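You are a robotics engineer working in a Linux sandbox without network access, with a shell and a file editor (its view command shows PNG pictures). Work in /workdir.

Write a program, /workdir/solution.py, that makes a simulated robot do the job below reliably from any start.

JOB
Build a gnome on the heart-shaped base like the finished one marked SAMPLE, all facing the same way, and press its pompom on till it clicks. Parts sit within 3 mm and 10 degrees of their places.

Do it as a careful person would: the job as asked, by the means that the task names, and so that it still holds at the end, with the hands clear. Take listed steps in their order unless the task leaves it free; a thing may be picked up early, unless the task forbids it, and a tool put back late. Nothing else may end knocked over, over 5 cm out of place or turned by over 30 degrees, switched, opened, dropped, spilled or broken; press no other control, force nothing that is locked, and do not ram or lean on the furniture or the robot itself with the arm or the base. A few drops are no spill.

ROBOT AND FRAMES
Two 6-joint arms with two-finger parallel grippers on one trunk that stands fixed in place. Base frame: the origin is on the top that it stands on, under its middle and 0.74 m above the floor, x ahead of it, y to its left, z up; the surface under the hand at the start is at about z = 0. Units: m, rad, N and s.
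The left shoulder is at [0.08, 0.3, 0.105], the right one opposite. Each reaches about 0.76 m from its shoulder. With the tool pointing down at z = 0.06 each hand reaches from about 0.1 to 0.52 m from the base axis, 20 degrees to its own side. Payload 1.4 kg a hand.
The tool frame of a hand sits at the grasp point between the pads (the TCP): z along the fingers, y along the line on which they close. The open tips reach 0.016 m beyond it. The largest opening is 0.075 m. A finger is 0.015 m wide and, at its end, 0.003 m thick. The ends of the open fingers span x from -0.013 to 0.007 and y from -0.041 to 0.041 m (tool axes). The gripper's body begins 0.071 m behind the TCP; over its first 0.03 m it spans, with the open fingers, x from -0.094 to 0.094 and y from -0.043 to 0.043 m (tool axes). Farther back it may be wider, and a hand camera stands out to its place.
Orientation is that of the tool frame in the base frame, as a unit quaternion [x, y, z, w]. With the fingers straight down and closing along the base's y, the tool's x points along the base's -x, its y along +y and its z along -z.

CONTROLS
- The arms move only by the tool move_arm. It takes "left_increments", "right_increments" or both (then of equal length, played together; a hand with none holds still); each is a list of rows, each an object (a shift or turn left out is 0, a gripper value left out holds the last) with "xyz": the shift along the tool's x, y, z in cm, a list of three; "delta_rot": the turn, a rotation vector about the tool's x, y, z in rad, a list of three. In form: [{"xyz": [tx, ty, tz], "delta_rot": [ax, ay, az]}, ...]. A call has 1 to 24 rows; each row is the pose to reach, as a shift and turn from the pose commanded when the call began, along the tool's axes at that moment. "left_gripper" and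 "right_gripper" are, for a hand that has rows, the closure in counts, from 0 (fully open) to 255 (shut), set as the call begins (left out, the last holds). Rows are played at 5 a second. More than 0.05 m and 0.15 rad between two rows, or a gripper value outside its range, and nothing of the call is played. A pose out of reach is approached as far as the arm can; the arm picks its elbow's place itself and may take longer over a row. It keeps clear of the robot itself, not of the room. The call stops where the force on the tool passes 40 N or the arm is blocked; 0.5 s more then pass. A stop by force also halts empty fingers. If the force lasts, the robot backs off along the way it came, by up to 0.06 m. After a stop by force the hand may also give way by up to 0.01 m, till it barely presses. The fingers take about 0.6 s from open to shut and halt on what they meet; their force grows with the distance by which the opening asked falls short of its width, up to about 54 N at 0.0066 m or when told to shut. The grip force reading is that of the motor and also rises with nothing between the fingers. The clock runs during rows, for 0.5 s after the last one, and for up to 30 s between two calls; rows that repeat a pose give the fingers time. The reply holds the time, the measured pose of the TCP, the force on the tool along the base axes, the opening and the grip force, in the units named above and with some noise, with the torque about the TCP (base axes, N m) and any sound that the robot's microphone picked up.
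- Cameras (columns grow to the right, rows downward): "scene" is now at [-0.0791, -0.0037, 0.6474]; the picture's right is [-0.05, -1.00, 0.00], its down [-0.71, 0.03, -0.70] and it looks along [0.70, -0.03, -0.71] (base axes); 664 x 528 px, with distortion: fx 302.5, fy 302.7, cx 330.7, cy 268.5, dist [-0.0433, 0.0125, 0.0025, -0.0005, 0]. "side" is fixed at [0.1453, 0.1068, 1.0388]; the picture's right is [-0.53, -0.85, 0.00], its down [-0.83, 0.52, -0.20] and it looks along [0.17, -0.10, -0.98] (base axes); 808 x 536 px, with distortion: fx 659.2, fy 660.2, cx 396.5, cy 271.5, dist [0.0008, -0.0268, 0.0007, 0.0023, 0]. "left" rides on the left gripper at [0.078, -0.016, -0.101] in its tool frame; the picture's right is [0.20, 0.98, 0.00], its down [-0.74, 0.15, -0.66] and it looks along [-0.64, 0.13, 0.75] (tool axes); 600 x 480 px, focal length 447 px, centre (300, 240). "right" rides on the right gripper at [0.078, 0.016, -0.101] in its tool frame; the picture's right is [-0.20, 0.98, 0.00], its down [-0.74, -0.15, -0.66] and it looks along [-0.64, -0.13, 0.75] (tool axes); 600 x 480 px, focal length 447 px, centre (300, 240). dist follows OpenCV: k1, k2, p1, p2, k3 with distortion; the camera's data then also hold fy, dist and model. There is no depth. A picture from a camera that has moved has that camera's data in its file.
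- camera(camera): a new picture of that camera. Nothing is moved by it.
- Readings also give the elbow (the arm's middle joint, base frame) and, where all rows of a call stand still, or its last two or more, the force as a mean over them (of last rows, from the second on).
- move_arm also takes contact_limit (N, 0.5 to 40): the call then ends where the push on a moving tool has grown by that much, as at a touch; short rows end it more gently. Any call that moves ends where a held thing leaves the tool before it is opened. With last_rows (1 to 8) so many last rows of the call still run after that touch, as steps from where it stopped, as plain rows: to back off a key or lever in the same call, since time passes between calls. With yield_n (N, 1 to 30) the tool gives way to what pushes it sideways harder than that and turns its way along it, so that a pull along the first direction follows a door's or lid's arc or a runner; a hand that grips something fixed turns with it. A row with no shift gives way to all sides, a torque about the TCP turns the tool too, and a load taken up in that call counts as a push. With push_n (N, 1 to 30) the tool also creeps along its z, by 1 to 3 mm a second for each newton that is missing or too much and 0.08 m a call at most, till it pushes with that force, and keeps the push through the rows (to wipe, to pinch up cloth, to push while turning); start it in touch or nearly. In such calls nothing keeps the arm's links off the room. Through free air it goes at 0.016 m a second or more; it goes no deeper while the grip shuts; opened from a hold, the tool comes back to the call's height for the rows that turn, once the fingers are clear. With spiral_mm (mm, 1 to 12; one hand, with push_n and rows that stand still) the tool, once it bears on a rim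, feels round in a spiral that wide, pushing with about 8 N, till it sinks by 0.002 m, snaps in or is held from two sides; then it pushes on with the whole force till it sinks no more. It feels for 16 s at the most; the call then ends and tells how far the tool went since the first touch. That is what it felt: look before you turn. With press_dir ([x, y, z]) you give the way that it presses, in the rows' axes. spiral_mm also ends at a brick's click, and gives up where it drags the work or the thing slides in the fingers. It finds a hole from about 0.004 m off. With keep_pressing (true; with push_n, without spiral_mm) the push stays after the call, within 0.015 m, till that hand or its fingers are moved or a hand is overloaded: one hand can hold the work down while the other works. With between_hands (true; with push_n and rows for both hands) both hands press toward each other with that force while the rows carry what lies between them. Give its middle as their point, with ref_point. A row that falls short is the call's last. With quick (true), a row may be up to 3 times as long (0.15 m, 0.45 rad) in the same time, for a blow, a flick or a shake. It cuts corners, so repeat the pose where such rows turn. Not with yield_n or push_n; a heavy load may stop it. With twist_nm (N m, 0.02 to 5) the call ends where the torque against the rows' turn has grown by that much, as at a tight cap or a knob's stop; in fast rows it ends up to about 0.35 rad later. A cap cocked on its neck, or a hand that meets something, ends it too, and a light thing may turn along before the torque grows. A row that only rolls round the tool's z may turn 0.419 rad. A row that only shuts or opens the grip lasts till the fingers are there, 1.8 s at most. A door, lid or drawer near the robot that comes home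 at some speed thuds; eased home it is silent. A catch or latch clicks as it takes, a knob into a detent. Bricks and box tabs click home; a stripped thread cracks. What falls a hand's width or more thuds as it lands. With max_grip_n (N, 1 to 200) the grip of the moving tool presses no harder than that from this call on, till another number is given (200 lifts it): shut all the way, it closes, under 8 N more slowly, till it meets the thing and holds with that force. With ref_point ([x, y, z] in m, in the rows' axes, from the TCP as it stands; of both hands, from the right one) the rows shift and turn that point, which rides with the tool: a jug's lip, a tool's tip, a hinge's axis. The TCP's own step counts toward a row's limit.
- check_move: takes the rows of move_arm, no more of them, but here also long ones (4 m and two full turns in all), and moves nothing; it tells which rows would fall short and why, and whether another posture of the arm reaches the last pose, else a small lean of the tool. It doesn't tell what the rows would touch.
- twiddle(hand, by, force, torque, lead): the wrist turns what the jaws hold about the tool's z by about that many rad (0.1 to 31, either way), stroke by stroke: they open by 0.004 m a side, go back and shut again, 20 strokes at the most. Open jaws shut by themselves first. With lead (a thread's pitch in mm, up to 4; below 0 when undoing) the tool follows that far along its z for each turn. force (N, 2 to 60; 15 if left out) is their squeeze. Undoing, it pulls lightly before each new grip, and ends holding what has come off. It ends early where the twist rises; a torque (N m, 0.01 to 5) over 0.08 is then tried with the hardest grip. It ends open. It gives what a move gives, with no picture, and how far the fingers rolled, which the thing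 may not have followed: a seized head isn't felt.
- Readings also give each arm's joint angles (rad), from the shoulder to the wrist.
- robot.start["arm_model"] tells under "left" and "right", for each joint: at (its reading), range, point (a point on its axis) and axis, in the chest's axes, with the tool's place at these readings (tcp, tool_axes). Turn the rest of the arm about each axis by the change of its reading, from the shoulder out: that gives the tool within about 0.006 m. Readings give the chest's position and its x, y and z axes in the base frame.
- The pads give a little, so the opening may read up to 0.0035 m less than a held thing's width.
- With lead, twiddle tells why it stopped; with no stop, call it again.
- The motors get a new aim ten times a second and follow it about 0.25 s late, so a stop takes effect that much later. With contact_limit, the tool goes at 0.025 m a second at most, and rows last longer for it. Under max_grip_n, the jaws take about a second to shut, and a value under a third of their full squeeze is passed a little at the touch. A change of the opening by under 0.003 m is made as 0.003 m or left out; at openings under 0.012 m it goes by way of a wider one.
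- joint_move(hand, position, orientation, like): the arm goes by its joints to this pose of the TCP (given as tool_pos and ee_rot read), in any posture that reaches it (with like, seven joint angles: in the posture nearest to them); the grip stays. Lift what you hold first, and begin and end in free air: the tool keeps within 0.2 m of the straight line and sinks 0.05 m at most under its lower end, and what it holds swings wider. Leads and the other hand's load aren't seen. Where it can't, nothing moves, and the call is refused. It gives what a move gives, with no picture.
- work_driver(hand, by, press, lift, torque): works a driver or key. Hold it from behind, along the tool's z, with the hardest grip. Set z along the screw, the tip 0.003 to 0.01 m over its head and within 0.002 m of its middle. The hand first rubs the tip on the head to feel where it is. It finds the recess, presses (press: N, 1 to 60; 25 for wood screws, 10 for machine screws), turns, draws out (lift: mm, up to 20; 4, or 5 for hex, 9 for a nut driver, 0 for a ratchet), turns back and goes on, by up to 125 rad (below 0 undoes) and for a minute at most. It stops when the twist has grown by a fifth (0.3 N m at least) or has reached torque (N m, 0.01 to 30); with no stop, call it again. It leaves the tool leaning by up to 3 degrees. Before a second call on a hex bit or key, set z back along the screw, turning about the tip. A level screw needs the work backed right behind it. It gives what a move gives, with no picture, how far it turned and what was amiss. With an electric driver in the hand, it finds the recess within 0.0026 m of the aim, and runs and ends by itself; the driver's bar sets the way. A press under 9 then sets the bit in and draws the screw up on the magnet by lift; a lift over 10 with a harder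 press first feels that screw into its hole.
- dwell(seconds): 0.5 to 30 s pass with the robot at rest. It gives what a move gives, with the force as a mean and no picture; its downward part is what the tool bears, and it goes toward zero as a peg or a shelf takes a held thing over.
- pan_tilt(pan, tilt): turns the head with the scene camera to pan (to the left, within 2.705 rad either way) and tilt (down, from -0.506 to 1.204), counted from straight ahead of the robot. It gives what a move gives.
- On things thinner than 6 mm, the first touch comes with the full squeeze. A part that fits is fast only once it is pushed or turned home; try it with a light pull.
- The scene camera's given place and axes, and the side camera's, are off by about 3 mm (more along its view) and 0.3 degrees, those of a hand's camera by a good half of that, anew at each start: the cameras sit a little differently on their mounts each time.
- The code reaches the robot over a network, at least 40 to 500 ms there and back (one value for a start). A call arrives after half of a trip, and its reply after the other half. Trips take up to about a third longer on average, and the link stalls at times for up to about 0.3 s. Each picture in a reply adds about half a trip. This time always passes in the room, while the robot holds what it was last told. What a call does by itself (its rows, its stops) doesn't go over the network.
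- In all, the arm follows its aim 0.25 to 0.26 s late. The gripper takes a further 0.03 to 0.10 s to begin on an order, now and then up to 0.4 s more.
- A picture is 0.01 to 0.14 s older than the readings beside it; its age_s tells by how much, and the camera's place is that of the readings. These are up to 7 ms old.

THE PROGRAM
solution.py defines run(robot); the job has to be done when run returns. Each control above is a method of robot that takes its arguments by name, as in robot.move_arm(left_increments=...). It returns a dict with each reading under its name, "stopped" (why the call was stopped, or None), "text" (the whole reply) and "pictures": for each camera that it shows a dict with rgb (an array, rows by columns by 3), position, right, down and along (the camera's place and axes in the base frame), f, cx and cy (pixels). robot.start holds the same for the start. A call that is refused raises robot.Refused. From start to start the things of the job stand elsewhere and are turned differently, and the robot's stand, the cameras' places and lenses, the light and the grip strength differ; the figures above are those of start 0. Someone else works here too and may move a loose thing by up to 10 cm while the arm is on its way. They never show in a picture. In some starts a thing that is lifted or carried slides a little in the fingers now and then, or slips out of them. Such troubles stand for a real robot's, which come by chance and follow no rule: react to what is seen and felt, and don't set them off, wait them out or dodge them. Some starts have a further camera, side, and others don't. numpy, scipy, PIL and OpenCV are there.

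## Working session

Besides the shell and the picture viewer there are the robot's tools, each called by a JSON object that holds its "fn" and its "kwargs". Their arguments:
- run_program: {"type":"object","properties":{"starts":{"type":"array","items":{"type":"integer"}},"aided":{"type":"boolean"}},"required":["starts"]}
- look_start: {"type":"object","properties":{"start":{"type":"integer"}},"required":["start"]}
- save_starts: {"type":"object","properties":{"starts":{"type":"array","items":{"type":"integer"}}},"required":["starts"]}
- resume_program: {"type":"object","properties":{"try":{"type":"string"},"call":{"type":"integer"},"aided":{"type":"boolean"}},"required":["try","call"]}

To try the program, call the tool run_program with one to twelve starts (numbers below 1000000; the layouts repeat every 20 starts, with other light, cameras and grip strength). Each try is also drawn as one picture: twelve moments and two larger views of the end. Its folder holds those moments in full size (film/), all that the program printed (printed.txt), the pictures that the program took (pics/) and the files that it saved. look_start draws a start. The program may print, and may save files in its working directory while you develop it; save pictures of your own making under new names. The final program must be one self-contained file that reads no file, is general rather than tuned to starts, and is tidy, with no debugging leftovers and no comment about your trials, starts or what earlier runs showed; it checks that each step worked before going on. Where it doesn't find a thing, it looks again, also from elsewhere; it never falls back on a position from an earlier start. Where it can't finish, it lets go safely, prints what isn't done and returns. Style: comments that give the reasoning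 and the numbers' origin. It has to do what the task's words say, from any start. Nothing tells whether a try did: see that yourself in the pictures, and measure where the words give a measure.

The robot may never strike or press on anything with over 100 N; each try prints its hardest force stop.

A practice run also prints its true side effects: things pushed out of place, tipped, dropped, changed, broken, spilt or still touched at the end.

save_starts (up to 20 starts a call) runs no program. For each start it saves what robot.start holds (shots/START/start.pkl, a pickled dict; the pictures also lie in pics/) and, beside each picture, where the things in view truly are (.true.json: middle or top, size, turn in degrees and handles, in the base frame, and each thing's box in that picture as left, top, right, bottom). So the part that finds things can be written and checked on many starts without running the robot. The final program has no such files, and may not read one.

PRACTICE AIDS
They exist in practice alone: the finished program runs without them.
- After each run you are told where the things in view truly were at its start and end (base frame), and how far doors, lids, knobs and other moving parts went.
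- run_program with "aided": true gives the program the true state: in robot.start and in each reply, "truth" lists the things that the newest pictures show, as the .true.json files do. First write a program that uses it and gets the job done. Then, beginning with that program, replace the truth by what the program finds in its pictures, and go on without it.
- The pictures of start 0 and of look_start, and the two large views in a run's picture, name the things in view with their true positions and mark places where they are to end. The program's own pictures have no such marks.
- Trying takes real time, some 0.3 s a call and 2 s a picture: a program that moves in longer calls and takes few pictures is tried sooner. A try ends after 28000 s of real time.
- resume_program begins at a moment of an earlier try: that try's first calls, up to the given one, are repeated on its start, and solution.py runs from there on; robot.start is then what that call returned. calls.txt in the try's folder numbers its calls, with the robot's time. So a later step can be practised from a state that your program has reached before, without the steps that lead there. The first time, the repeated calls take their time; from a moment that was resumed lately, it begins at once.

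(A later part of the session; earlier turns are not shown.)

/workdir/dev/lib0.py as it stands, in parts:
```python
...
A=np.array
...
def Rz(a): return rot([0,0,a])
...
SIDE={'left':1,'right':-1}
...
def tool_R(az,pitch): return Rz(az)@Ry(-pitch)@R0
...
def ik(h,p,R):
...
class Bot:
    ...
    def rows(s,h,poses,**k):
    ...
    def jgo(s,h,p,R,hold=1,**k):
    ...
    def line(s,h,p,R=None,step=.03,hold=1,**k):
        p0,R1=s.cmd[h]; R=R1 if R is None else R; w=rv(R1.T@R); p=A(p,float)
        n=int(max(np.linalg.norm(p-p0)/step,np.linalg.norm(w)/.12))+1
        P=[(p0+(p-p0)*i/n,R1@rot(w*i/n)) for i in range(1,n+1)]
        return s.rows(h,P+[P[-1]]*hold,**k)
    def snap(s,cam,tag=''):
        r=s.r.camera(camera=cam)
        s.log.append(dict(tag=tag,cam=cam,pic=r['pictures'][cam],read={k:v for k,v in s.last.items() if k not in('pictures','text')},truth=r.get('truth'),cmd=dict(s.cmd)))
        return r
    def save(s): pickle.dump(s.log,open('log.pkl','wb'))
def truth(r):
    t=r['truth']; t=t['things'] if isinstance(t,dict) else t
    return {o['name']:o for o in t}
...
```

```bash
cd /workdir; cat src/30_solids.py src/50_edges.py; cat dev/lib0.py
```

```text
# ---------------------------------------------------------------- shapes
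# A model is a list of convex solids and flat marks. Both can tell which of
# their edges an eye sees, and a solid also which points it hides from that eye.

class Solid:
    def __init__(self, points, drawn=True, crease=25 * DEG):
        points = np.asarray(points, float) * MM
        hull = ConvexHull(points)
        faces = hull.equations
        self.drawn = drawn
        self.planes = faces[np.unique(faces.round(5), axis=0, return_index=True)[1]]
        i, k = np.nonzero(hull.neighbors > np.arange(len(faces))[:, None])
        j = hull.neighbors[i, k]
        cosine = (faces[i, :3] * faces[j, :3]).sum(1)
        bent = cosine < 1 - 1e-7
        i, j, k = i[bent], j[bent], k[bent]
        self.a, self.b = points[hull.simplices[i, (k + 1) % 3]], points[hull.simplices[i, (k + 2) % 3]]
        self.normals = faces[i, :3], faces[j, :3]
        self.sharp = cosine[bent] < np.cos(crease)
        self.points = points[hull.vertices]
        self.middle = (points.min(0) + points.max(0)) / 2
        self.radius = norm(points - self.middle, 1).max()

    def edges(self, eye):
        one, two = (((eye - self.a) * n).sum(1) > 0 for n in self.normals)
        seen = (one ^ two) | (one & two & self.sharp)
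        return self.a[seen], self.b[seen]

    def hides(self, points, eye, grow):
        way = eye - points
        t = np.clip(((self.middle - points) * way).sum(1) / (way * way).sum(1), 0, 1)
        hidden = norm(points + t[:, None] * way - self.middle, 1) < self.radius + grow
        if hidden.any():
            height = points[hidden] @ self.planes[:, :3].T + self.planes[:, 3] - grow
            rate = way[hidden] @ self.planes[:, :3].T
            rate[abs(rate) < 1e-12] = 1e-12
            t = -height / rate
            hidden[hidden] = np.where(rate < 0, t, 0).max(1).clip(0) < np.where(rate > 0, t, 1).min(1)
        return hidden


class Mark:
    """A closed line on an upward face: the rim of a hole or of a plate."""
    drawn = True

    def __init__(self, points):
        self.points = self.a = np.asarray(points, float) * MM
        self.b = np.roll(self.a, 1, 0)
        self.middle = (self.a.min(0) + self.a.max(0)) / 2

    def edges(self, eye):
        count = len(self.a) if unit(eye - self.middle)[2] > 0.1 else 0
        return self.a[:count], self.b[:count]

    def hides(self, points, eye, grow):
        return np.zeros(len(points), bool)


def level(outline, z):
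    return np.c_[outline, np.full(len(outline), z)]


def circle(radius, middle=(0, 0), corners=36):
    a = np.arange(corners) * 2 * np.pi / corners
    return np.c_[np.cos(a), np.sin(a)] * radius + middle


def rectangle(width, depth, middle=(0, 0)):
    return np.array([[1, 1], [-1, 1], [-1, -1], [1, -1]]) * [width / 2, depth / 2] + middle


def mirrored(half):
    half = np.asarray(half, float)
    return np.vstack([half, half[half[:, 0] > 0][::-1] * [-1, 1]])


def loft(sections, **options):
    return Solid(np.vstack([level(outline, z) for outline, z in sections]), **options)


def prism(outline, bottom, top, **options):
    return loft([(outline, bottom), (outline, top)], **options)


def lathe(profile, **options):
    return loft([(circle(radius), z) for radius, z in profile], **options)


def ball(radius, height, lowest=-88 * DEG):
    return lathe([(radius * np.cos(a), height + radius * np.sin(a))
                  for a in np.linspace(lowest, 88 * DEG, 17)], crease=90 * DEG)


# ---------------------------------------------------------------- edges in pictures

class Picture:
    """A camera's picture without distortion, with its colour gradients."""

    def __init__(self, data):
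        self.f = data["f"]
        self.centre = np.array([data["cx"], data["cy"]]) - 0.5
        self.rgb = np.ascontiguousarray(data["rgb"])
        if data.get("dist") is not None:
            lens, square = (np.array([[self.f, 0, self.centre[0]], [0, fy, self.centre[1]], [0, 0, 1]])
                            for fy in (data["fy"], self.f))
            self.rgb = cv2.undistort(self.rgb, lens, np.array(data["dist"]), None, square)
        self.size = np.array(self.rgb.shape[1::-1])
        u, _, v = np.linalg.svd(np.c_[data["right"], data["down"], data["along"]])
        self.told = pose(u @ v, data["position"])
        # The root brings out edges between dark things, such as shoes and fingers.
        smooth = cv2.GaussianBlur(np.sqrt(self.rgb.astype(np.float32) / 255 + 0.01), (0, 0), 0.7)
        self.gx = cv2.Sobel(smooth, -1, 1, 0, scale=1 / 8)
        self.gy = cv2.Sobel(smooth, -1, 0, 1, scale=1 / 8)
        self._nearness = None

    def project(self, eye, points):
        local = (points - eye[:3, 3]) @ eye[:3, :3]
        return local[..., :2] / np.maximum(local[..., 2:], MM) * self.f + self.centre

    def inside(self, pixels, border=4):
        return np.all((pixels > border) & (pixels < self.size - 1 - border), -1)

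    def slope(self, eye, points, normals):
        """Pixels that each point's image moves along its normal, per metre of each axis."""
        local = (points - eye[:3, 3]) @ eye[:3, :3]
        along = -(normals * local[:, :2]).sum(1) / local[:, 2]
        return np.c_[normals, along] * (self.f / local[:, 2:]) @ eye[:3, :3].T

    def nearness(self):
        """For 12 directions, a map that falls from 1 with the distance to an edge facing that way."""
        if self._nearness is None:
            xx, yy, xy = ((a * b).sum(2) for a, b in ((self.gx, self.gx), (self.gy, self.gy), (self.gx, self.gy)))
            angle, strength = 0.5 * np.arctan2(2 * xy, xx - yy), np.sqrt(np.hypot(xx - yy, 2 * xy))
            y, x = np.indices(angle.shape, np.float32)
            ridge = strength > 0.012
            for sign in (1, -1):
                ridge &= strength >= cv2.remap(strength, x + sign * np.cos(angle), y + sign * np.sin(angle),
                                               cv2.INTER_LINEAR)
            self._nearness = np.array([
                np.exp(-cv2.distanceTransform(np.uint8(~ridge | (abs(np.cos(angle - k * np.pi / 12)) < 0.955)),
                                              cv2.DIST_L2, 3).clip(0, 60) / 2.5) for k in range(12)])
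        return self._nearness

    def slide(self, pixels, normals, reach):
        """Mean nearness of an outline to edges, for every shift up to `reach` pixels."""
        facing = np.round(np.arctan2(normals[:, 1], normals[:, 0]) * 12 / np.pi).astype(int) % 12
        # Beyond the border the outline gets what it would get by chance.
        padded = {k: np.pad(self.nearness()[k], reach, constant_values=0.2) for k in set(facing)}
        width = 2 * reach + 1
        total = np.zeros((width, width), np.float32)
        for (u, v), k in zip(np.round(pixels).astype(int), facing):
            total += padded[k][v:v + width, u:u + width]
        return total / len(pixels)

    def probe(self, pixels, normals, spread):
        """Offset along each normal to the likeliest edge within `spread` pixels, and trust in it (0 to 1)."""
        reach = np.ceil(2.5 * spread + 1)
        steps = np.arange(-reach, reach + 0.1, 0.5)
        tangents = normals @ [[0, -1], [1, 0]]
        gx = gy = 0
        for aside in (-1.5, 0, 1.5):
            grid = np.float32((pixels + aside * tangents)[:, None] + steps[:, None] * normals[:, None])
            gx = gx + cv2.remap(self.gx, grid, None, cv2.INTER_LINEAR) / 3
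            gy = gy + cv2.remap(self.gy, grid, None, cv2.INTER_LINEAR) / 3
        across, along = (norm(gx * d[:, 0, None, None] + gy * d[:, 1, None, None], 2) for d in (normals, tangents))
        before, peak, after = across[:, :-2], across[:, 1:-1], across[:, 2:]
        is_edge = (peak > before) & (peak >= after) & (along[:, 1:-1] < 0.5 * peak)
        offset = is_edge * (steps[1:-1] + 0.25 * (after - before) / np.maximum(2 * peak - before - after, 1e-9))
        # 0.015 a pixel is some three times the gradient of the cameras' grain.
        trust = (is_edge * peak ** 2 / (peak ** 2 + 0.015 ** 2) * np.sqrt(peak / (across.max(1)[:, None] + 1e-9))
                 * np.exp(-0.5 * (offset / spread) ** 2))
        best = np.arange(len(pixels)), trust.argmax(1)
        return offset[best], trust[best]


def hidden(points, eye, screens):
    """Which points the screens, each (model, pose, margin), hide from the eye."""
    covered = np.zeros(len(points), bool)
    for model, T, margin in screens:
        back = inv(T)
        local, local_eye = put(back, points), put(back, eye[:3, 3])
        for piece in model:
            covered |= piece.hides(local, local_eye, margin)
    return covered


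def outline(picture, eye, model, T, screens=(), spacing=3.0):
    """Points on the visible edges of a model: in the room, in the picture, and their outward normals there."""
    local_eye = put(inv(T), eye[:3, 3])
    found = [np.zeros((0, 10))]
    for index, piece in enumerate(model):
        a, b = piece.edges(local_eye) if piece.drawn else ((), ())
        if len(a):
            lengths = norm(picture.project(eye, put(T, a)) - picture.project(eye, put(T, b)), 1).clip(0, 1500)
            ends = np.cumsum(lengths)
            marks = np.arange(spacing / 2, ends[-1], spacing)
            k = np.searchsorted(ends, marks)
            way = (b - a)[k]
            found.append(np.c_[a[k] + way * ((ends[k] - marks) / lengths[k])[:, None], way / norm(way, 1)[:, None],
                               np.tile(piece.middle, (len(k), 1)), np.full(len(k), index)])
    found = np.vstack(found)
    points = put(T, found[:, :3])
    found = found[picture.inside(picture.project(eye, points)) & ((points - eye[:3, 3]) @ eye[:3, 2] > 0.02)]
    covered = hidden(put(T, found[:, :3]), eye, screens)
    # Seams between solids are no edges; marks lie on a solid and are lifted clear of it for this test.
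    is_mark = np.array([isinstance(piece, Mark) for piece in model])[found[:, 9].astype(int)]
    lifted = found[:, :3] + np.outer(is_mark, 0.3 * MM * UP)
    for index, piece in enumerate(model):
        covered |= piece.hides(lifted, local_eye, 0.1 * MM) & (found[:, 9] != index)
    found = found[~covered]
    pixels, ahead, middles = (picture.project(eye, put(T, p))
                              for p in (found[:, :3], found[:, :3] + 0.1 * MM * found[:, 3:6], found[:, 6:9]))
    normals = (ahead - pixels) @ [[0, 1], [-1, 0]]
    normals /= norm(normals, 1)[:, None] + 1e-12
    normals[(normals * (pixels - middles)).sum(1) < 0] *= -1
    return put(T, found[:, :3]), pixels, normals, found[:, 9].astype(int)


import time, pickle
import numpy as np, cv2
from scipy.spatial.transform import Rotation as Ro
np.set_printoptions(precision=4,suppress=True,linewidth=170)
A=np.array
def rot(v): return Ro.from_rotvec(v).as_matrix()
def rv(R): return Ro.from_matrix(R).as_rotvec()
def Rz(a): return rot([0,0,a])
def Ry(a): return rot([0,a,0])
def Rx(a): return rot([a,0,0])
R0=np.diag([-1.,1,-1])
SIDE={'left':1,'right':-1}
LO=A([-2.583,-1.535,0.035,-1.535,0.035,-2.059]);HI=A([3.019,2.059,3.054,1.535,3.106,2.059])
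def tool_R(az,pitch): return Rz(az)@Ry(-pitch)@R0
def fk(h,q):
    s=SIDE[h]; Ra=Rz(-s*q[0]); f=q[1]+q[2]-np.pi/2; ph=f+q[3]-np.pi/2
    W=A([.02,0,.105])+Ry(q[1])@[0,0,.264]+Ry(f)@[.245,0,.06]+Ry(ph)@[0,0,-.074]
    R=Ra@Ry(ph)@Rx(s*(q[4]-np.pi/2))@Rz(s*q[5])@R0
    return A([.06,s*.3,0])+Ra@W+R@[.044,0,.1663],R
def ik(h,p,R):
    s=SIDE[h]; W=p-R@[.044,0,.1663]-[.06,s*.3,0]; a=np.arctan2(W[1],W[0])
    ph,be,ga=Ro.from_matrix(Rz(-a)@R@R0).as_euler('YXZ')
    x=np.hypot(W[0],W[1])-.02+.074*np.sin(ph); z=W[2]-.105+.074*np.cos(ph)
    d=np.hypot(x,z); l1=.264; l2=np.hypot(.245,.06)
    if d>l1+l2-.002 or d<.05: return None
    q2=np.arctan2(x,z)-np.arccos((l1*l1+d*d-l2*l2)/(2*l1*d))
    f=np.arctan2(x-l1*np.sin(q2),z-l1*np.cos(q2))-np.arctan2(.245,.06)
    q=A([-s*a,q2,f-q2+np.pi/2,ph-f+np.pi/2,s*be+np.pi/2,s*ga])
    return q if np.all(q>LO) and np.all(q<HI) else None
CAMP={'left':A([.078,-.016,-.101]),'right':A([.078,.016,-.101])}
class Bot:
    def __init__(s,robot):
        s.r=robot; s.last=robot.start; s.log=[]
        s.cmd={h:s.pose(h) for h in SIDE}
    def pose(s,h): return A(s.last[h+'_tool_pos']),Ro.from_quat(s.last[h+'_ee_rot']).as_matrix()
    def q(s,h): return np.delete(s.last[h+'_joint angles'],2)
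    def rows(s,h,poses,**k):
        for i in range(0,len(poses),24):
            p0,R0_=s.cmd[h]
            rows=[{'xyz':list(100*R0_.T@(p-p0)),'delta_rot':list(rv(R0_.T@R))} for p,R in poses[i:i+24]]
            t=time.time()
            s.last=s.r.move_arm(**{h+'_increments':rows},**k)
            s.cmd[h]=poses[i:i+24][-1]
            if s.last['stopped']:
                print('STOP',s.last['stopped']); s.cmd[h]=s.pose(h); break
        return s.last
    def jgo(s,h,p,R,hold=1,**k):
        q1=ik(h,p,R)
        if q1 is None: print('no ik',h,p); return None
        q0=ik(h,*s.cmd[h])
        if q0 is None: q0=s.q(h)
        n=1
        while True:
            P=[fk(h,q0+(q1-q0)*i/n) for i in range(n+1)]
            if all(np.linalg.norm(a[0]-b[0])<.04 and np.linalg.norm(rv(a[1].T@b[1]))<.13 for a,b in zip(P,P[1:])):break
            n+=1
        return s.rows(h,P[1:]+[P[-1]]*hold,**k)
    def line(s,h,p,R=None,step=.03,hold=1,**k):
        p0,R1=s.cmd[h]; R=R1 if R is None else R; w=rv(R1.T@R); p=A(p,float)
        n=int(max(np.linalg.norm(p-p0)/step,np.linalg.norm(w)/.12))+1
        P=[(p0+(p-p0)*i/n,R1@rot(w*i/n)) for i in range(1,n+1)]
        return s.rows(h,P+[P[-1]]*hold,**k)
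    def snap(s,cam,tag=''):
        r=s.r.camera(camera=cam)
        s.log.append(dict(tag=tag,cam=cam,pic=r['pictures'][cam],read={k:v for k,v in s.last.items() if k not in('pictures','text')},truth=r.get('truth'),cmd=dict(s.cmd)))
        return r
    def save(s): pickle.dump(s.log,open('log.pkl','wb'))
def truth(r):
    t=r['truth']; t=t['things'] if isinstance(t,dict) else t
    return {o['name']:o for o in t}
def view(h,target,az,pitch,d,up=0.0):
    R=tool_R(az,pitch); s=SIDE[h]
    al=A([-.643,.133*s,.754]); dn=A([-.738,.153*s,-.657])
    return A(target)-R@(CAMP[h]+d*(al-up*dn)),R
```

```bash
cd /workdir; cat dev/shape2.py dev/t12.py dev/t13.py dev/t10.py dev/sheet.py dev/crop.py dev/tab.py
```

```text
import glob,pickle,json,time
for f in sorted(glob.glob('src/[1-5]*.py')): exec(open(f).read())
np.set_printoptions(precision=3,suppress=True,linewidth=170)
A=np.array
def load(run): return pickle.load(open(glob.glob(f'runs/{run}*/log.pkl')[0],'rb'))
def truth(r):
    t=r['truth']; t=t['things'] if isinstance(t,dict) else t
    return {o['name']:o for o in t}
def true_pose(o): return standing(o['centre'][0],o['centre'][1],o['foot_top_z'][0],o['yaw']*DEG)
def tooltf(read,h): return pose(Rotation.from_quat(read[h+'_ee_rot']).as_matrix(),read[h+'_tool_pos'])
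def tile(ims,cols,out='a',sc=1):
    ims=list(ims)
    while len(ims)%cols: ims.append(ims[0]*0)
    im=np.vstack([np.hstack(ims[i:i+cols]) for i in range(0,len(ims),cols)])
    cv2.imwrite(f'v/{out}.png',cv2.resize(im,None,fx=sc,fy=sc,interpolation=cv2.INTER_AREA))
def draw(v,C,items,others=(),z=2,flip=True):
    im=cv2.resize(v.rgb[...,::-1],None,fx=z,fy=z,interpolation=cv2.INTER_CUBIC)
    for i,(m,T) in enumerate(items):
        W,uv,n,I=outline(v,C,m,T,list(others)+[(a,b,1e-4) for j,(a,b) in enumerate(items) if j!=i])
        if not len(W): continue
        d,w=v.probe(uv,n,1.2)
        for p,ww in zip((uv+.5)*z-.5,w): cv2.circle(im,tuple(np.round(p*8).astype(int)),8,(0,200,0) if ww>.3 else (255,0,255),-1,cv2.LINE_AA,3)
    return im[::-1,::-1].copy() if flip else im
def snap_cam(D,its,reach):
    v,C=D['v'],D['C']; o=[outline(v,C,m,T,D.get('occ',lambda C:[])(C)) for m,T in its]; uv=np.vstack([a[1] for a in o]); n=np.vstack([a[2] for a in o])
    S=v.slide(uv,n,reach); y,x=np.unravel_index(S.argmax(),S.shape); v._nearness=None
    a,b=[C[:3,:3]@unit(np.r_[(uv.mean(0)+s-v.centre)/v.f,1]) for s in (0,A([x,y])-reach)]
    D['C']=nudged(C,np.r_[0,0,0,np.cross(b,a)]); return A([x,y])-reach,S.max()
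def fit_shape(build,par,free,data,sigs=(3,2,1.5,1,1,1),pw=.3):
    p0=dict(par)
    for sg in sigs:
        n=len(free); H=np.eye(n)*pw; g=pw*A([p0[k]-par[k] for k in free],float); back=[]; tot=[]
        I0=build(par); Ip=[build({**par,k:par[k]+.02}) for k in free]
        for D in data:
            v,C=D['v'],D['C']; Js=[];ds=[];ws=[]
            its=D['pick'](I0); itp=[D['pick'](P) for P in Ip]
            for i,(m,T) in enumerate(its):
                ot=D.get('occ',lambda C:[])(C)+[(a,b,1e-4) for j,(a,b) in enumerate(its) if j!=i]
                W,uv,nn,I=outline(v,C,m,T,ot)
                if not len(W): continue
                d,w=v.probe(uv,nn,sg); G=v.slope(C,W,nn); Jc=-np.c_[G,np.cross(W-C[:3,3],G)]
                def dist(m2,T2):
                    out=np.zeros(len(W)); eye=put(inv(T2),C[:3,3])
                    for k in set(I):
                        if m2[k].points.shape==m[k].points.shape and np.array_equal(m2[k].points,m[k].points) and np.array_equal(T,T2): continue
                        a,b=m2[k].edges(eye); sel=I==k
                        if not len(a): continue
                        a=v.project(C,put(T2,a)); b=v.project(C,put(T2,b)); ab=b-a; p=uv[sel][:,None]
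                        t=np.clip(((p-a)*ab).sum(2)/((ab*ab).sum(1)+1e-12),0,1); q=a+t[...,None]*ab-p
                        j=(q*q).sum(2).argmin(1); out[sel]=(q[np.arange(len(j)),j]*nn[sel]).sum(1)
                    return out
                Jp=np.stack([np.clip(dist(*P[i])/.02,-12,12) for P in itp],1) if n else np.zeros((len(W),0))
                Js.append(np.c_[Jp,Jc]); ds.append(d); ws.append(w)
            J=np.vstack(Js);d=np.concatenate(ds);w=np.concatenate(ws); tot.append((w.mean(),np.sqrt((w*d*d).sum()/w.sum()))); D['q']=w.mean()
            w=w/max(1,sg*.7)**2; prior=D['prior']
            M=J.T@(J*w[:,None]); r=J.T@(w*d); P=np.diag([1/prior[0]**2]*3+[1/prior[1]**2]*3)
            Ci=np.linalg.inv(M[n:,n:]+P); rc=r[n:]-P@twist_to(C,D['C0'])
            H+=M[:n,:n]-M[:n,n:]@Ci@M[n:,:n]; g+=r[:n]-M[:n,n:]@Ci@rc; back.append((Ci,rc,M[n:,:n]))
        dp=np.linalg.solve(H,g) if n else np.zeros(0)
        for k,x in zip(free,dp): par[k]+=x
        for D,(Ci,rc,B) in zip(data,back): D['C']=nudged(D['C'],Ci@(rc-B@dp))
    print(np.mean(tot,0),{k:round(float(par[k]),2) for k in free})
    if n: print('weak',{k:s for k,s in zip(free,np.round(np.sqrt(np.diag(np.linalg.inv(H))),2).tolist()) if s>.25})
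    return par
NOMAIN=1
exec(open('dev/t10.py').read())
def fingers(w):
    S=[(15,-5.06,5.71,0,2.7),(2.4,-16.66,5.93,0,4.84),(-11.66,-29.16,5.77,.73,7.44),(-36,-52.2,5.83,2.5,17.5),(-62,-90,7,2.5,28)]
    return [loft([(A([[a,g+w*500],[b,g+w*500],[b,t+w*500],[a,t+w*500]])*[1,s],z) for z,a,b,g,t in S[i:i+2]]) for i in range(4) for s in(1,-1)]+[prism(rectangle(115,130,(-35,0)),-90,-58)]
def own_occ(e,v):
    own=inv(v.told)@tooltf(e['read'],e['cam']); F=fingers(e['read'][e['cam']+'_gripper_width'])
    return lambda C:[(F,C@own,.003)]
def toe(p,s):
    R=rot_z(s*p['ta']*DEG)[:2,:2]
    return loft([((circle(1,corners=24)*[p['tw'],p['tl']]*k)@R.T+[s*p['tx'],p['ty']],z) for k,z in [(p['k0']/10,0),(1,p['z1']),(p['k2']/10,p['z1']+.35*(p['z3']-p['z1'])),(p['k3']/10,p['z1']+.7*(p['z3']-p['z1'])),(.45,p['z1']+.9*(p['z3']-p['z1'])),(.1,p['z3'])]],crease=3)
def parts(p):
    shoes=[lathe([(p['sr'],0),(p['sr'],p['sh'])]),Mark(level(rectangle(p['hs'],p['hs']),p['sh'])),toe(p,1),toe(p,-1)]
    body=[lathe([(p[f'br{i}'],z) for i,z in enumerate((0,5,11,20,32,44))]+[(p['br6'],p['bh'])],crease=40*DEG),Mark(level(rectangle(p['hb'],p['hb']),p['bh']))]
    ledge=mirrored([[p['l0'],p['m0']],[p['l1'],p['m1']],[p['l2'],p['m2']]])
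    beard=[lathe([(p['cr'],0),(p['cr'],p['ch'])]),Mark(level(rectangle(p['hc'],p['hc']),p['ch'])),prism(ledge,p['lb'],p['lt']),Mark(level(circle(p['nr'],(0,p['ny']),16),p['lt'])),
           Solid([[s*x,y,z] for s in(1,-1) for x,y,z in [(22,-22,0),(22,-22,-12),(18,-34,0),(16,-34,-14),(6,-42,0),(5,-42,-20),(1,-36,-45),(8,-28,-25)]],drawn=False)]
    stand=[lathe([(p['str'],0),(p['str'],p['sth']-15.2)])]
    board=[Mark(level(rectangle(190,200),15)),Mark(level(circle(p['nb'],(45,-55),16),15))]
    P=lambda x,y,z,a=0:standing(x*MM,y*MM,z*MM,a*DEG)
    return [(board,pose()),(shoes,P(p['sx'],p['sy'],15)),(body,P(p['bx'],p['by'],15)),(beard,P(p['cx'],p['cy'],p['sth'])),(stand,P(p['cx'],p['cy'],15))]
par=dict(sr=18,sh=16,hs=10,ta=18,tw=11,tl=19,tx=15,ty=-29,k0=9.5,z1=5,k2=9.3,k3=7.2,z3=14,sx=-45,sy=-33,
 br0=24,br1=26.5,br2=27.5,br3=27,br4=25.5,br5=23,br6=20.5,bh=55,hb=10,bx=45,by=50,
 cr=21,ch=12,hc=10,l0=20,m0=-5,l1=19,m1=-30,l2=8,m2=-43,lb=0,lt=8,nr=2.8,ny=-33,cx=-45,cy=61,sth=69,nb=2.8); par['str']=18
if 'NOFIT' not in globals():
  data=[]
  for e in load('002'):
    if e['cam']!='left' or 'base' in e['tag']: continue
    B=true_pose(truth(e)['beard board']); v=Picture(e['pic']); C=true_cam('3',e,v)
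    D=dict(v=v,C=C,C0=C,prior=(.002,.005),pick=lambda I:[(m,B@T) for m,T in I],occ=own_occ(e,v)); data.append(D)
  free=[k for k in par if k not in('m0','sh','bh','z3')]
  fit_shape(parts,par,['sx','sy','bx','by','cx','cy','sr','cr'],data,sigs=(6,5,4,3))
  fit_shape(parts,par,free,data,sigs=(5,4,3,3,2,2,1.5,1.5,1,1,1))
  pickle.dump(par,open('dev/par_left.pkl','wb'))
  I=parts(par)
  tile([draw(D['v'],D['C'],D['pick'](I),D['occ'](D['C']))[380:,200:1000] for D in (data[1],data[3],data[5],data[9])],2)
NOFIT=1
exec(open('dev/t12.py').read())
HALF=A([[0.0,40.26],[0.49,42.13],[4.94,49.43],[12.33,59.67],[22.93,69.89],[36.2,76.81],[50.48,78.42],[63.85,74.04],[74.96,64.73],[82.49,51.57],[85.0,36.19],[82.33,20.44],[74.97,5.26],[63.85,-9.07],[50.36,-22.74],[36.15,-35.95],[22.94,-48.65],[12.16,-60.29],[4.59,-69.75],[0,-75.7]])
def hatm(p): return [lathe([(p['h0'],0),(p['h1'],3),(p['h2'],7),(p['h3'],13),(p['h4'],p['hh'])],crease=40*DEG),lathe([(p['pr'],p['hh']),(p['pr'],p['pt']-p['pc']),(p['pr']-p['pd'],p['pt'])],crease=3)]
def stakem(p):
    H=np.c_[HALF[:,0]*p['kw']/170,(HALF[:,1]-78.42)*p['kh']/154.1+p['kt']]
    return [Solid([[s*x,y,z] for x,z in H for y in(-p['kd']/2,p['kd']/2)],crease=50*DEG) for s in(1,-1)]+[loft([(rectangle(p['sw']-2*p['cw'],p['sd']-2*p['cd']),0),(rectangle(p['sw'],p['sd']),p['cz']),(rectangle(p['sw'],p['sd']),p['kt']-p['kh']+12)])]
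def nosem(p): return [ball(p['nr'],p['nz']),lathe([(p['gr']-p['gd'],0),(p['gr'],p['gc']),(p['gr'],p['nz']-5)],crease=3)]
def pomm(p): return [ball(p['mr'],p['mz'],-np.arcsin(min(p['mz']/p['mr'],.999)))]
P=lambda x,y,z,a=0:standing(x*MM,y*MM,z*MM,a*DEG)
def parts2(p): return [([Mark(level(rectangle(190,200),28))],pose()),(hatm(p),P(p['hx'],p['hy'],28)),(stakem(p),P(p['kx'],p['ky'],3)),(pomm(p),P(p['mx'],p['my'],28)),([prism(rectangle(190,200),0,27.8,drawn=False)],pose())]
par=dict(h0=21,h1=23,h2=23.5,h3=22.5,h4=6,hh=84,pr=2.5,pt=94,pc=1,pd=.7,hx=55,hy=55,kw=54,kh=49,kt=102,kd=5,sw=11,sd=3.5,cw=1,cd=.5,cz=2,kx=-45,ky=75,mr=12.5,mz=11.5,mx=-20,my=-45,nr=9.5,nz=15.8,gr=2.25,gd=.5,gc=1)
if 'NOFIT2' not in globals():
  data=[]
  for e in load('002'):
    if e['cam']!='right' or e['tag'] not in('gnome hat','heart stake','pink pompom'): continue
    B=true_pose(truth(e)['hat board']); v=Picture(e['pic']); C=true_cam('3',e,v)
    D=dict(v=v,C=C,C0=C,prior=(.001,.004),pick=lambda I:[(m,B@T) for m,T in I],occ=own_occ(e,v)); data.append(D)
  fit_shape(parts2,par,['hx','hy','kx','ky','mx','my'],data,sigs=(6,5,4,3))
  fit_shape(parts2,par,[k for k in par if k[0] not in 'ngc'],data,sigs=(4,3,3,2,2,1.5,1.5,1,1,1))
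  pickle.dump(par,open('dev/par_right.pkl','wb'))
  I=parts2(par)
  tile([draw(D['v'],D['C'],D['pick'](I),D['occ'](D['C']))[380:,x:x+800] for D,x in ((data[0],0),(data[1],400))],2)
exec(open('dev/shape2.py').read())
cal=pickle.load(open('dev/cal.pkl','rb'))
def true_tool(h,T,x):
    q=inverse(h,T); return forward(h,q+x[:6]+x[6:12]*weight_levers(h,q))
def true_cam(s,e,v):
    h=e['cam']; x=cal[s,h]; T=tooltf(e['read'],h); return true_tool(h,T,x)@inv(T)@v.told@pose(rot(x[15:18]),x[12:15])
if __name__=='__main__' and 'NOMAIN' not in globals():
    # rectify observer views onto the plane of the near finger
    ims=[]
    for s in '38':
      for e in load('003_start'+s):
        if e['tag']!='hand' or e['cam']=='scene': continue
        v=Picture(e['pic']); C=true_cam(s,e,v); o=OTHER[e['cam']]; T=true_tool(o,tooltf(e['read'],o),cal[s,o]); w=e['read'][o+'_gripper_width']
        ey=put(inv(T),C[:3,3])
        if abs(unit(ey-[-.02,0,-.03])[1])<.85: continue
        z,x=np.mgrid[-150:30:.4,-110:110:.4]/1000
        uv=v.project(C,put(T,np.stack([x,np.full(x.shape,np.sign(ey[1])*(w/2+.002)),z],-1))).astype(np.float32)
        im=cv2.remap((255*(v.rgb/255.)**.6).astype(np.uint8),uv,None,cv2.INTER_CUBIC)[...,::-1].copy()
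        for k in range(-100,101,20): cv2.line(im,(int((k+110)*2.5),0),(int((k+110)*2.5),450),(0,0,255) if k==0 else (200,150,0),1)
        for k in range(-140,30,20): cv2.line(im,(0,int((k+150)*2.5)),(550,int((k+150)*2.5)),(0,0,255) if k==0 else (200,150,0),1)
        ims.append(im); print(s,e['cam'],ey,w)
    tile([ims[0],ims[2],ims[3]],3)
import sys,cv2,numpy as np,glob,os
# sheet.py run out cols scale ids...
run,out,cols,sc=sys.argv[1],sys.argv[2],int(sys.argv[3]),float(sys.argv[4])
d=glob.glob(f'runs/{run}*')[0]; ims=[]
for i in sys.argv[5:]:
    f=glob.glob(f'{d}/pics/{i}*.png')[0]; im=cv2.imread(f)
    if 'left' in f or 'right' in f: im=im[::-1,::-1][110:].copy()
    im=cv2.resize(im,(int(600*sc),int(370*sc)),interpolation=cv2.INTER_AREA if sc<1 else cv2.INTER_CUBIC)
    cv2.putText(im,os.path.basename(f)[:-4],(3,14),0,.5,(0,255,255),1); ims.append(im)
while len(ims)%cols: ims.append(ims[0]*0)
cv2.imwrite(f'v/{out}.png',np.vstack([np.hstack(ims[i:i+cols]) for i in range(0,len(ims),cols)]))
import sys,cv2,numpy as np,glob,os
# crop.py run out cols size  id:x:y:half ...   (x,y in the upright, top-110-cut picture)
run,out,cols,size=sys.argv[1],sys.argv[2],int(sys.argv[3]),int(sys.argv[4])
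d=glob.glob(f'runs/{run}*')[0]; ims=[]
for a in sys.argv[5:]:
    i,x,y,h=a.split(':');x,y,h=int(x),int(y),int(h)
    f=glob.glob(f'{d}/pics/{i}*.png')[0]; im=cv2.imread(f)
    if 'left' in f or 'right' in f: im=im[::-1,::-1].copy(); y+=110
    im=cv2.copyMakeBorder(im,200,200,200,200,0)[y-h+200:y+h+200,x-h+200:x+h+200]
    im=cv2.resize(im,(size,size),interpolation=cv2.INTER_CUBIC)
    cv2.putText(im,a,(3,14),0,.5,(0,255,255),1); ims.append(im)
while len(ims)%cols: ims.append(ims[0]*0)
cv2.imwrite(f'v/{out}.png',np.vstack([np.hstack(ims[i:i+cols]) for i in range(0,len(ims),cols)]))
import json,pickle
names=None
for s in range(20):
    t=json.load(open(f'shots/{s}/pics/000_scene.true.json'))['things']
    st=pickle.load(open(f'shots/{s}/start.pkl','rb'))
    print('---',s, st['left_tool_pos'], st['right_tool_pos'], st['head pan, tilt'], st['pictures']['scene']['position'], st['pictures']['scene']['f'], st['pictures']['scene']['rgb'].shape, st['pictures']['left']['f'],st['pictures']['left']['rgb'].shape, list(st['pictures']))
    for o in t: print('   %-18s'%o['name'],o['centre'],o['size'],o['yaw'],o['tilt'],o['foot_top_z'])
```

View /workdir/start0/pics/000_scene.png

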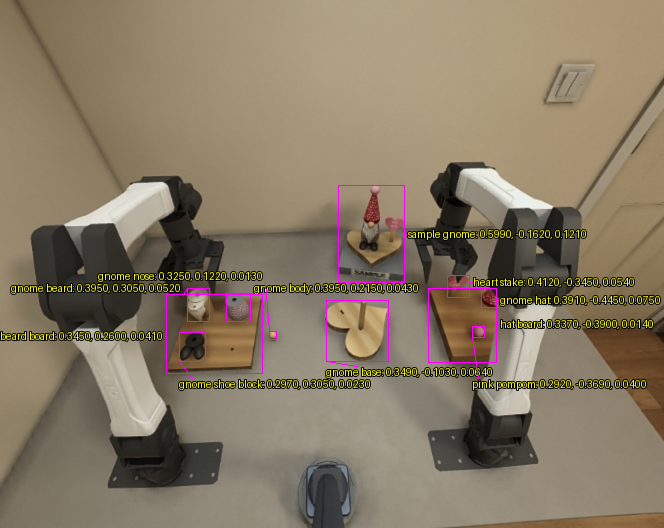

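```bash
cd /workdir; cat shots/0/pics/000_scene.true.json | head -c 5000; echo; ls runs/004_start3 runs/004_start3/pics; cat dev/e3.py; python dev/tab.py | grep -E "^---|base|nose|ample|SAMPLE" | cut -c1-200
```

```text
{"time_s": 0.0, "things": [{"name": "gnome base", "centre": [0.349, -0.103, 0.064], "size": [0.17, 0.154, 0.128], "yaw": 28.0, "tilt": 0, "foot_top_z": [0.0, 0.128], "box": [326, 300, 388, 361]}, {"name": "gnome shoe block", "centre": [0.297, 0.305, 0.023], "size": [0.056, 0.067, 0.016], "yaw": -90.0, "tilt": 0, "foot_top_z": [0.015, 0.031], "box": [179, 332, 205, 361]}, {"name": "gnome body", "centre": [0.395, 0.215, 0.043], "size": [0.055, 0.055, 0.055], "yaw": -90.0, "tilt": 0, "foot_top_z": [0.015, 0.07], "box": [226, 293, 250, 321]}, {"name": "gnome beard", "centre": [0.395, 0.305, 0.052], "size": [0.045, 0.065, 0.059], "yaw": -90.0, "tilt": 0, "foot_top_z": [0.022, 0.081], "box": [187, 288, 209, 321]}, {"name": "gnome nose", "centre": [0.325, 0.122, 0.013], "size": [0.019, 0.019, 0.025], "yaw": 130.0, "tilt": 0, "foot_top_z": [0.0, 0.025], "box": [269, 331, 276, 339]}, {"name": "gnome hat", "centre": [0.391, -0.445, 0.075], "size": [0.047, 0.047, 0.094], "yaw": -91.0, "tilt": 0, "foot_top_z": [0.028, 0.122], "box": [481, 288, 496, 307]}, {"name": "heart stake", "centre": [0.412, -0.345, 0.054], "size": [0.054, 0.005, 0.102], "yaw": -91.0, "tilt": 0, "foot_top_z": [0.003, 0.105], "box": [447, 275, 469, 297]}, {"name": "pink pompom", "centre": [0.292, -0.369, 0.04], "size": [0.025, 0.025, 0.024], "yaw": -91.0, "tilt": 0, "foot_top_z": [0.028, 0.052], "box": [472, 326, 484, 337]}, {"name": "beard board", "centre": [0.345, 0.26, 0.041], "size": [0.19, 0.2, 0.081], "yaw": -90.0, "tilt": 0, "foot_top_z": [0.0, 0.081], "box": [166, 294, 262, 373]}, {"name":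 "hat board", "centre": [0.337, -0.39, 0.014], "size": [0.19, 0.2, 0.028], "yaw": -91.0, "tilt": 0, "foot_top_z": [0.0, 0.028], "box": [428, 288, 496, 362]}, {"name": "sample gnome", "centre": [0.599, -0.162, 0.121], "size": [0.19, 0.17, 0.242], "yaw": -103.0, "tilt": 0, "foot_top_z": [0.0, 0.242], "box": [338, 185, 404, 282]}]}
runs/004_start3:
calls.txt
film
film.png
log.pkl
pics
printed.txt
solution.py
steps.pkl

runs/004_start3/pics:
000_left.json
000_left.png
000_right.json
000_right.png
000_scene.json
000_scene.png
000_side.json
000_side.png
007_scene.json
007_scene.png
def run(robot):
    b=Bot(robot); T=truth(robot.start); out=[]
    try:
        for h in SIDE:
            p,R=b.cmd[h]
            b.line(h,p+[-.03,0,.06],tool_R(np.arctan2(p[1]-SIDE[h]*.3,p[0]-.06),.2))
            b.jgo(h,A([.24,SIDE[h]*.44,.21]),tool_R(SIDE[h]*.65,.45))
        r=robot.pan_tilt(pan=-.08,tilt=.9); b.last=r
        b.snap('scene')
        if abs(T['gnome base']['yaw']+99)>1 and abs(T['gnome base']['yaw']-10)>1: return
        for h in SIDE:
            b.jgo(h,A([.32,SIDE[h]*.05,.19]),tool_R(-SIDE[h]*.3,.6))
            q0=ik(h,*b.cmd[h])
            for k in list(np.arange(0,.021,.004))+list(np.arange(.016,-.021,-.004))+list(np.arange(-.016,.001,.004))+[0,0,0,.03,0,0,-.03,0,0]:
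                q=q0+k*A([1,1,-1,1,1,1]); r=b.rows(h,[fk(h,q)]*2)
                out.append((h,k,(b.q(h)-q0)*[1,1,-1,1,1,1],r[h+'_wrist_force']))
            b.jgo(h,A([.24,SIDE[h]*.44,.21]),tool_R(SIDE[h]*.65,.45))
        pickle.dump(out,open('steps.pkl','wb'))
    finally: b.save()
--- 0 [0.3919, 0.2951, 0.1145] [0.3965, -0.2956, 0.12] [-0.045, 0.794] [-0.0791 -0.0037  0.6474] 302.5 (528, 664, 3) 447.1 (480, 600, 3) ['scene', 'right', 'left', 'side']
   gnome base         [0.349, -0.103, 0.064] [0.17, 0.154, 0.128] 28.0 0 [0.0, 0.128]
   gnome nose         [0.325, 0.122, 0.013] [0.019, 0.019, 0.025] 130.0 0 [0.0, 0.025]
   sample gnome       [0.599, -0.162, 0.121] [0.19, 0.17, 0.242] -103.0 0 [0.0, 0.242]
--- 1 [0.3965, 0.2953, 0.1132] [0.3981, -0.2957, 0.1192] [-0.234, 1.164] [-0.1031 -0.0136  0.6213] 300.9 (528, 664, 3) 447.1 (480, 600, 3) ['scene', 'right', 'left', 'side']
   gnome base         [0.259, -0.074, 0.064] [0.17, 0.154, 0.128] 165.0 0 [0.0, 0.128]
   gnome nose         [0.24, 0.165, 0.02] [0.019, 0.019, 0.025] -90.0 0 [0.007, 0.033]
   sample gnome       [0.522, -0.329, 0.121] [0.19, 0.17, 0.242] -73.0 0 [0.0, 0.242]
--- 2 [0.3959, 0.2947, 0.1129] [0.3967, -0.2952, 0.1191] [-0.035, 0.993] [-0.0899 -0.0025  0.6323] 308.0 (528, 664, 3) 447.1 (480, 600, 3) ['scene', 'right', 'left', 'side']
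   gnome base         [0.307, -0.056, 0.064] [0.17, 0.154, 0.128] -55.0 0 [0.0, 0.128]
   gnome nose         [0.488, 0.102, 0.013] [0.019, 0.019, 0.025] -131.0 0 [0.0, 0.025]
   sample gnome       [0.54, -0.18, 0.121] [0.19, 0.17, 0.242] -80.0 0 [0.0, 0.242]
--- 3 [0.3967, 0.2947, 0.1126] [0.3965, -0.2956, 0.1195] [-0.017, 0.951] [-0.0875 -0.0013  0.6352] 324.9 (528, 664, 3) 447.1 (480, 600, 3) ['scene', 'right', 'left', 'side']
   gnome base         [0.315, -0.006, 0.064] [0.17, 0.154, 0.128] -99.0 0 [0.0, 0.128]
   gnome nose         [0.292, -0.146, 0.013] [0.019, 0.019, 0.025] -110.0 0 [0.0, 0.025]
   sample gnome       [0.526, -0.265, 0.121] [0.19, 0.17, 0.242] -74.0 0 [0.0, 0.242]
--- 4 [0.3972, 0.2944, 0.1128] [0.1875, -0.5304, 0.1186] [-0.328, 0.906] [-0.0888 -0.0242  0.6387] 363.2 (528, 664, 3) 447.1 (480, 600, 3) ['scene', 'right', 'left', 'side']
   gnome base         [0.357, -0.125, 0.064] [0.17, 0.154, 0.128] 75.0 0 [0.0, 0.128]
   gnome nose         [0.214, -0.118, 0.013] [0.019, 0.019, 0.025] 69.0 0 [0.0, 0.025]
--- 5 [0.396, 0.2954, 0.1135] [0.3964, -0.3011, 0.1214] [-0.147, 0.991] [-0.0904 -0.0103  0.6324] 344.7 (528, 664, 3) 447.1 (480, 600, 3) ['scene', 'right', 'left', 'side']
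   gnome base         [0.325, -0.072, 0.064] [0.17, 0.154, 0.128] -139.0 0 [0.0, 0.128]
   gnome nose         [0.294, 0.086, 0.013] [0.019, 0.019, 0.025] -132.0 0 [0.0, 0.025]
   sample gnome       [0.61, -0.22, 0.121] [0.19, 0.17, 0.242] -69.0 0 [0.0, 0.242]
--- 6 [0.3928, 0.2956, 0.1096] [0.3983, -0.2951, 0.1247] [0.038, 0.84] [-0.0814  0.0031  0.6437] 362.2 (528, 664, 3) 447.1 (480, 600, 3) ['scene', 'right', 'left', 'side']
   gnome base         [0.31, 0.026, 0.064] [0.17, 0.154, 0.128] -123.0 0 [0.0, 0.128]
   gnome nose         [0.29, 0.315, 0.02] [0.019, 0.019, 0.025] -90.0 0 [0.007, 0.033]
   sample gnome       [0.6, -0.15, 0.121] [0.19, 0.17, 0.242] -98.0 0 [0.0, 0.242]
--- 7 [0.3965, 0.295, 0.1199] [0.3048, -0.2957, 0.1261] [-0.14, 1.044] [-0.0938 -0.0093  0.6288] 363.8 (528, 664, 3) 447.1 (480, 600, 3) ['scene', 'right', 'left', 'side']
   gnome base         [0.305, -0.038, 0.064] [0.17, 0.154, 0.128] -158.0 0 [0.0, 0.128]
   gnome nose         [0.13, -0.036, 0.013] [0.019, 0.019, 0.025] -146.0 0 [0.0, 0.025]
   sample gnome       [0.557, -0.306, 0.121] [0.19, 0.17, 0.242] -88.0 0 [0.0, 0.242]
--- 8 [0.3952, 0.2952, 0.1135] [0.397, -0.2957, 0.1196] [0.016, 1.037] [-0.0926  0.001   0.6293] 343.7 (528, 664, 3) 447.1 (480, 600, 3) ['scene', 'right', 'left', 'side']
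   gnome base         [0.259, -0.034, 0.064] [0.17, 0.154, 0.128] 10.0 0 [0.0, 0.128]
   gnome nose         [0.397, 0.088, 0.013] [0.019, 0.019, 0.025] -115.0 0 [0.0, 0.025]
   sample gnome       [0.553, -0.22, 0.121] [0.19, 0.17, 0.242] -112.0 0 [0.0, 0.242]
--- 9 [0.3982, 0.295, 0.1123] [0.3978, -0.2959, 0.1193] [0.009, 0.979] [-8.900e-02  6.000e-04  6.333e-01] 368.7 (528, 664, 3) 447.1 (480, 600, 3) ['scene', 'right', 'left', 'side']
   gnome base         [0.305, 0.034, 0.064] [0.17, 0.154, 0.128] 105.0 0 [0.0, 0.128]
   gnome nose         [0.167, -0.036, 0.013] [0.019, 0.019, 0.025] 61.0 0 [0.0, 0.025]
   sample gnome       [0.571, -0.194, 0.121] [0.19, 0.17, 0.242] -104.0 0 [0.0, 0.242]
--- 10 [0.3933, 0.2949, 0.1123] [0.3973, -0.2955, 0.1189] [-0.195, 0.962] [-0.0894 -0.0141  0.6345] 293.5 (528, 664, 3) 447.1 (480, 600, 3) ['scene', 'right', 'left', 'side']
   gnome base         [0.25, -0.113, 0.064] [0.17, 0.154, 0.128] -67.0 0 [0.0, 0.128]
   gnome nose         [0.238, 0.226, 0.02] [0.019, 0.019, 0.025] -96.0 0 [0.007, 0.033]
   sample gnome       [0.507, -0.238, 0.121] [0.19, 0.17, 0.242] -91.0 0 [0.0, 0.242]
--- 11 [0.3954, 0.2952, 0.1124] [0.3991, -0.2948, 0.1191] [-0.148, 1.063] [-0.095  -0.0097  0.6275] 322.2 (528, 664, 3) 447.1 (480, 600, 3) ['scene', 'right', 'left', 'side']
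   gnome base         [0.319, -0.017, 0.064] [0.17, 0.154, 0.128] -126.0 0 [0.0, 0.128]
   gnome nose         [0.29, 0.215, 0.02] [0.019, 0.019, 0.025] -90.0 0 [0.007, 0.033]
   sample gnome       [0.57, -0.234, 0.121] [0.19, 0.17, 0.242] -99.0 0 [0.0, 0.242]
--- 12 [0.3962, 0.2949, 0.1129] [0.3975, -0.2953, 0.1191] [-0.183, 1.061] [-0.0954 -0.012   0.6277] 307.5 (528, 664, 3) 447.1 (480, 600, 3) ['scene', 'right', 'left', 'side']
   gnome base         [0.341, -0.064, 0.064] [0.17, 0.154, 0.128] 152.0 0 [0.0, 0.128]
   gnome nose         [0.175, 0.1, 0.013] [0.019, 0.019, 0.025] 146.0 0 [0.0, 0.025]
   sample gnome       [0.604, -0.189, 0.121] [0.19, 0.17, 0.242] -94.0 0 [0.0, 0.242]
--- 13 [0.3972, 0.2947, 0.1229] [0.3967, -0.2958, 0.1233] [-0.056, 0.813] [-0.0801 -0.0045  0.6458] 279.2 (528, 664, 3) 447.1 (480, 600, 3) ['scene', 'right', 'left', 'side']
   gnome base         [0.316, 0.003, 0.064] [0.17, 0.154, 0.128] 49.0 0 [0.0, 0.128]
   gnome nose         [0.196, 0.176, 0.013] [0.019, 0.019, 0.025] 39.0 0 [0.0, 0.025]
   sample gnome       [0.564, -0.187, 0.121] [0.19, 0.17, 0.242] -84.0 0 [0.0, 0.242]
--- 14 [0.3971, 0.2958, 0.1129] [0.398, -0.2952, 0.1191] [0.093, 0.99] [-0.09    0.0066  0.6325] 362.0 (528, 664, 3) 447.1 (480, 600, 3) ['scene', 'right', 'left', 'side']
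   gnome base         [0.336, 0.029, 0.064] [0.17, 0.154, 0.128] 177.0 0 [0.0, 0.128]
   gnome nose         [0.204, 0.07, 0.013] [0.019, 0.019, 0.025] 17.0 0 [0.0, 0.025]
   sample gnome       [0.586, -0.139, 0.121] [0.19, 0.17, 0.242] -117.0 0 [0.0, 0.242]
--- 15 [0.3967, 0.295, 0.1128] [0.3966, -0.295, 0.1195] [-0.138, 0.909] [-0.0857 -0.0104  0.6383] 283.1 (528, 664, 3) 447.1 (480, 600, 3) ['scene', 'right', 'left', 'side']
   gnome base         [0.26, -0.064, 0.064] [0.17, 0.154, 0.128] -46.0 0 [0.0, 0.128]
   gnome nose         [0.231, 0.179, 0.02] [0.019, 0.019, 0.025] -98.0 0 [0.007, 0.033]
   sample gnome       [0.562, -0.296, 0.121] [0.19, 0.17, 0.242] -95.0 0 [0.0, 0.242]
--- 16 [0.3971, 0.2956, 0.1125] [0.3963, -0.2957, 0.1198] [-0.211, 0.864] [-0.0842 -0.0163  0.6419] 327.7 (528, 664, 3) 447.1 (480, 600, 3) ['scene', 'right', 'left', 'side']
   gnome base         [0.353, -0.159, 0.064] [0.17, 0.154, 0.128] 67.0 0 [0.0, 0.128]
   gnome nose         [0.31, -0.012, 0.013] [0.019, 0.019, 0.025] 117.0 0 [0.0, 0.025]
   sample gnome       [0.621, -0.215, 0.121] [0.19, 0.17, 0.242] -84.0 0 [0.0, 0.242]
--- 17 [0.3981, 0.2951, 0.1129] [0.3972, -0.2957, 0.119] [-0.176, 1.178] [-0.1034 -0.01    0.6204] 278.7 (528, 664, 3) 447.1 (480, 600, 3) ['scene', 'right', 'left', 'side']
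   gnome base         [0.268, -0.095, 0.064] [0.17, 0.154, 0.128] -76.0 0 [0.0, 0.128]
   gnome nose         [0.105, -0.017, 0.013] [0.019, 0.019, 0.025] 100.0 0 [0.0, 0.025]
   sample gnome       [0.529, -0.333, 0.121] [0.19, 0.17, 0.242] -76.0 0 [0.0, 0.242]
--- 18 [0.3973, 0.2957, 0.1138] [0.397, -0.2957, 0.1206] [-0.045, 0.909] [-0.0851 -0.0034  0.6383] 323.6 (528, 664, 3) 447.1 (480, 600, 3) ['scene', 'right', 'left', 'side']
   gnome base         [0.363, -0.055, 0.064] [0.17, 0.154, 0.128] -176.0 0 [0.0, 0.128]
   gnome nose         [0.379, 0.059, 0.013] [0.019, 0.019, 0.025] 10.0 0 [0.0, 0.025]
   sample gnome       [0.594, -0.277, 0.121] [0.19, 0.17, 0.242] -63.0 0 [0.0, 0.242]
--- 19 [0.3981, 0.2951, 0.104] [0.3969, -0.2958, 0.1194] [-0.099, 0.836] [-0.0815 -0.0079  0.644 ] 302.2 (528, 664, 3) 447.1 (480, 600, 3) ['scene', 'right', 'left', 'side']
   gnome base         [0.312, -0.039, 0.064] [0.17, 0.154, 0.128] 37.0 0 [0.0, 0.128]
   gnome nose         [0.231, 0.115, 0.013] [0.019, 0.019, 0.025] 17.0 0 [0.0, 0.025]
   sample gnome       [0.528, -0.224, 0.121] [0.19, 0.17, 0.242] -89.0 0 [0.0, 0.242]
```

```bash
cd /workdir; cat > dev/e5.py <<'E'
def run(robot):
    b=Bot(robot); T=truth(robot.start)
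    try:
        for h in SIDE:
            p,R=b.cmd[h]
            b.line(h,p+[-.03,0,.06],tool_R(np.arctan2(p[1]-SIDE[h]*.3,p[0]-.06),.2))
            b.jgo(h,A([.24,SIDE[h]*.44,.21]),tool_R(SIDE[h]*.65,.45))
        B=T['gnome base']; yaw=np.radians(B['yaw']); c=A(B['centre'][:2]+[0]); post=c+Rz(yaw)@[-.014,.02,.112]
        h='right'; az0=np.arctan2(post[1]+.3,post[0]-.06)
        az=min([yaw+k*np.pi/2 for k in range(-4,5)],key=lambda a:abs(a-az0-.7))
        print('az',np.degrees([az0,az]))
        R=tool_R(az,.6)
        b.jgo(h,post+[0,0,.07],R); b.line(h,post,R,step=.015); b.snap('right'); b.snap('scene')
        b.rows(h,[b.cmd[h]]*5,right_gripper=255); print(b.last['text'])
        b.line(h,post+[0,0,.012]); print(b.last['text'])
        P=[]
        for a in np.linspace(0,-1.6,17)[1:]:
            P.append((c+Rz(yaw+a)@[-.014,.02,.124],tool_R(az+a,.6))); print(ik(h,*P[-1]))
        b.rows(h,P+[P[-1]]); print(b.last['text']); b.snap('scene')
        p=b.cmd[h][0]
        b.line(h,p-[0,0,.012],step=.004); print(b.last['text'])
        b.rows(h,[b.cmd[h]]*4,right_gripper=0)
        b.line(h,p+[0,0,.06]); b.jgo(h,A([.24,SIDE[h]*.44,.21]),tool_R(SIDE[h]*.65,.45)); b.snap('scene')
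    finally: b.save()
E
cat dev/lib0.py dev/e5.py > solution.py
```

```text
(no output)
```

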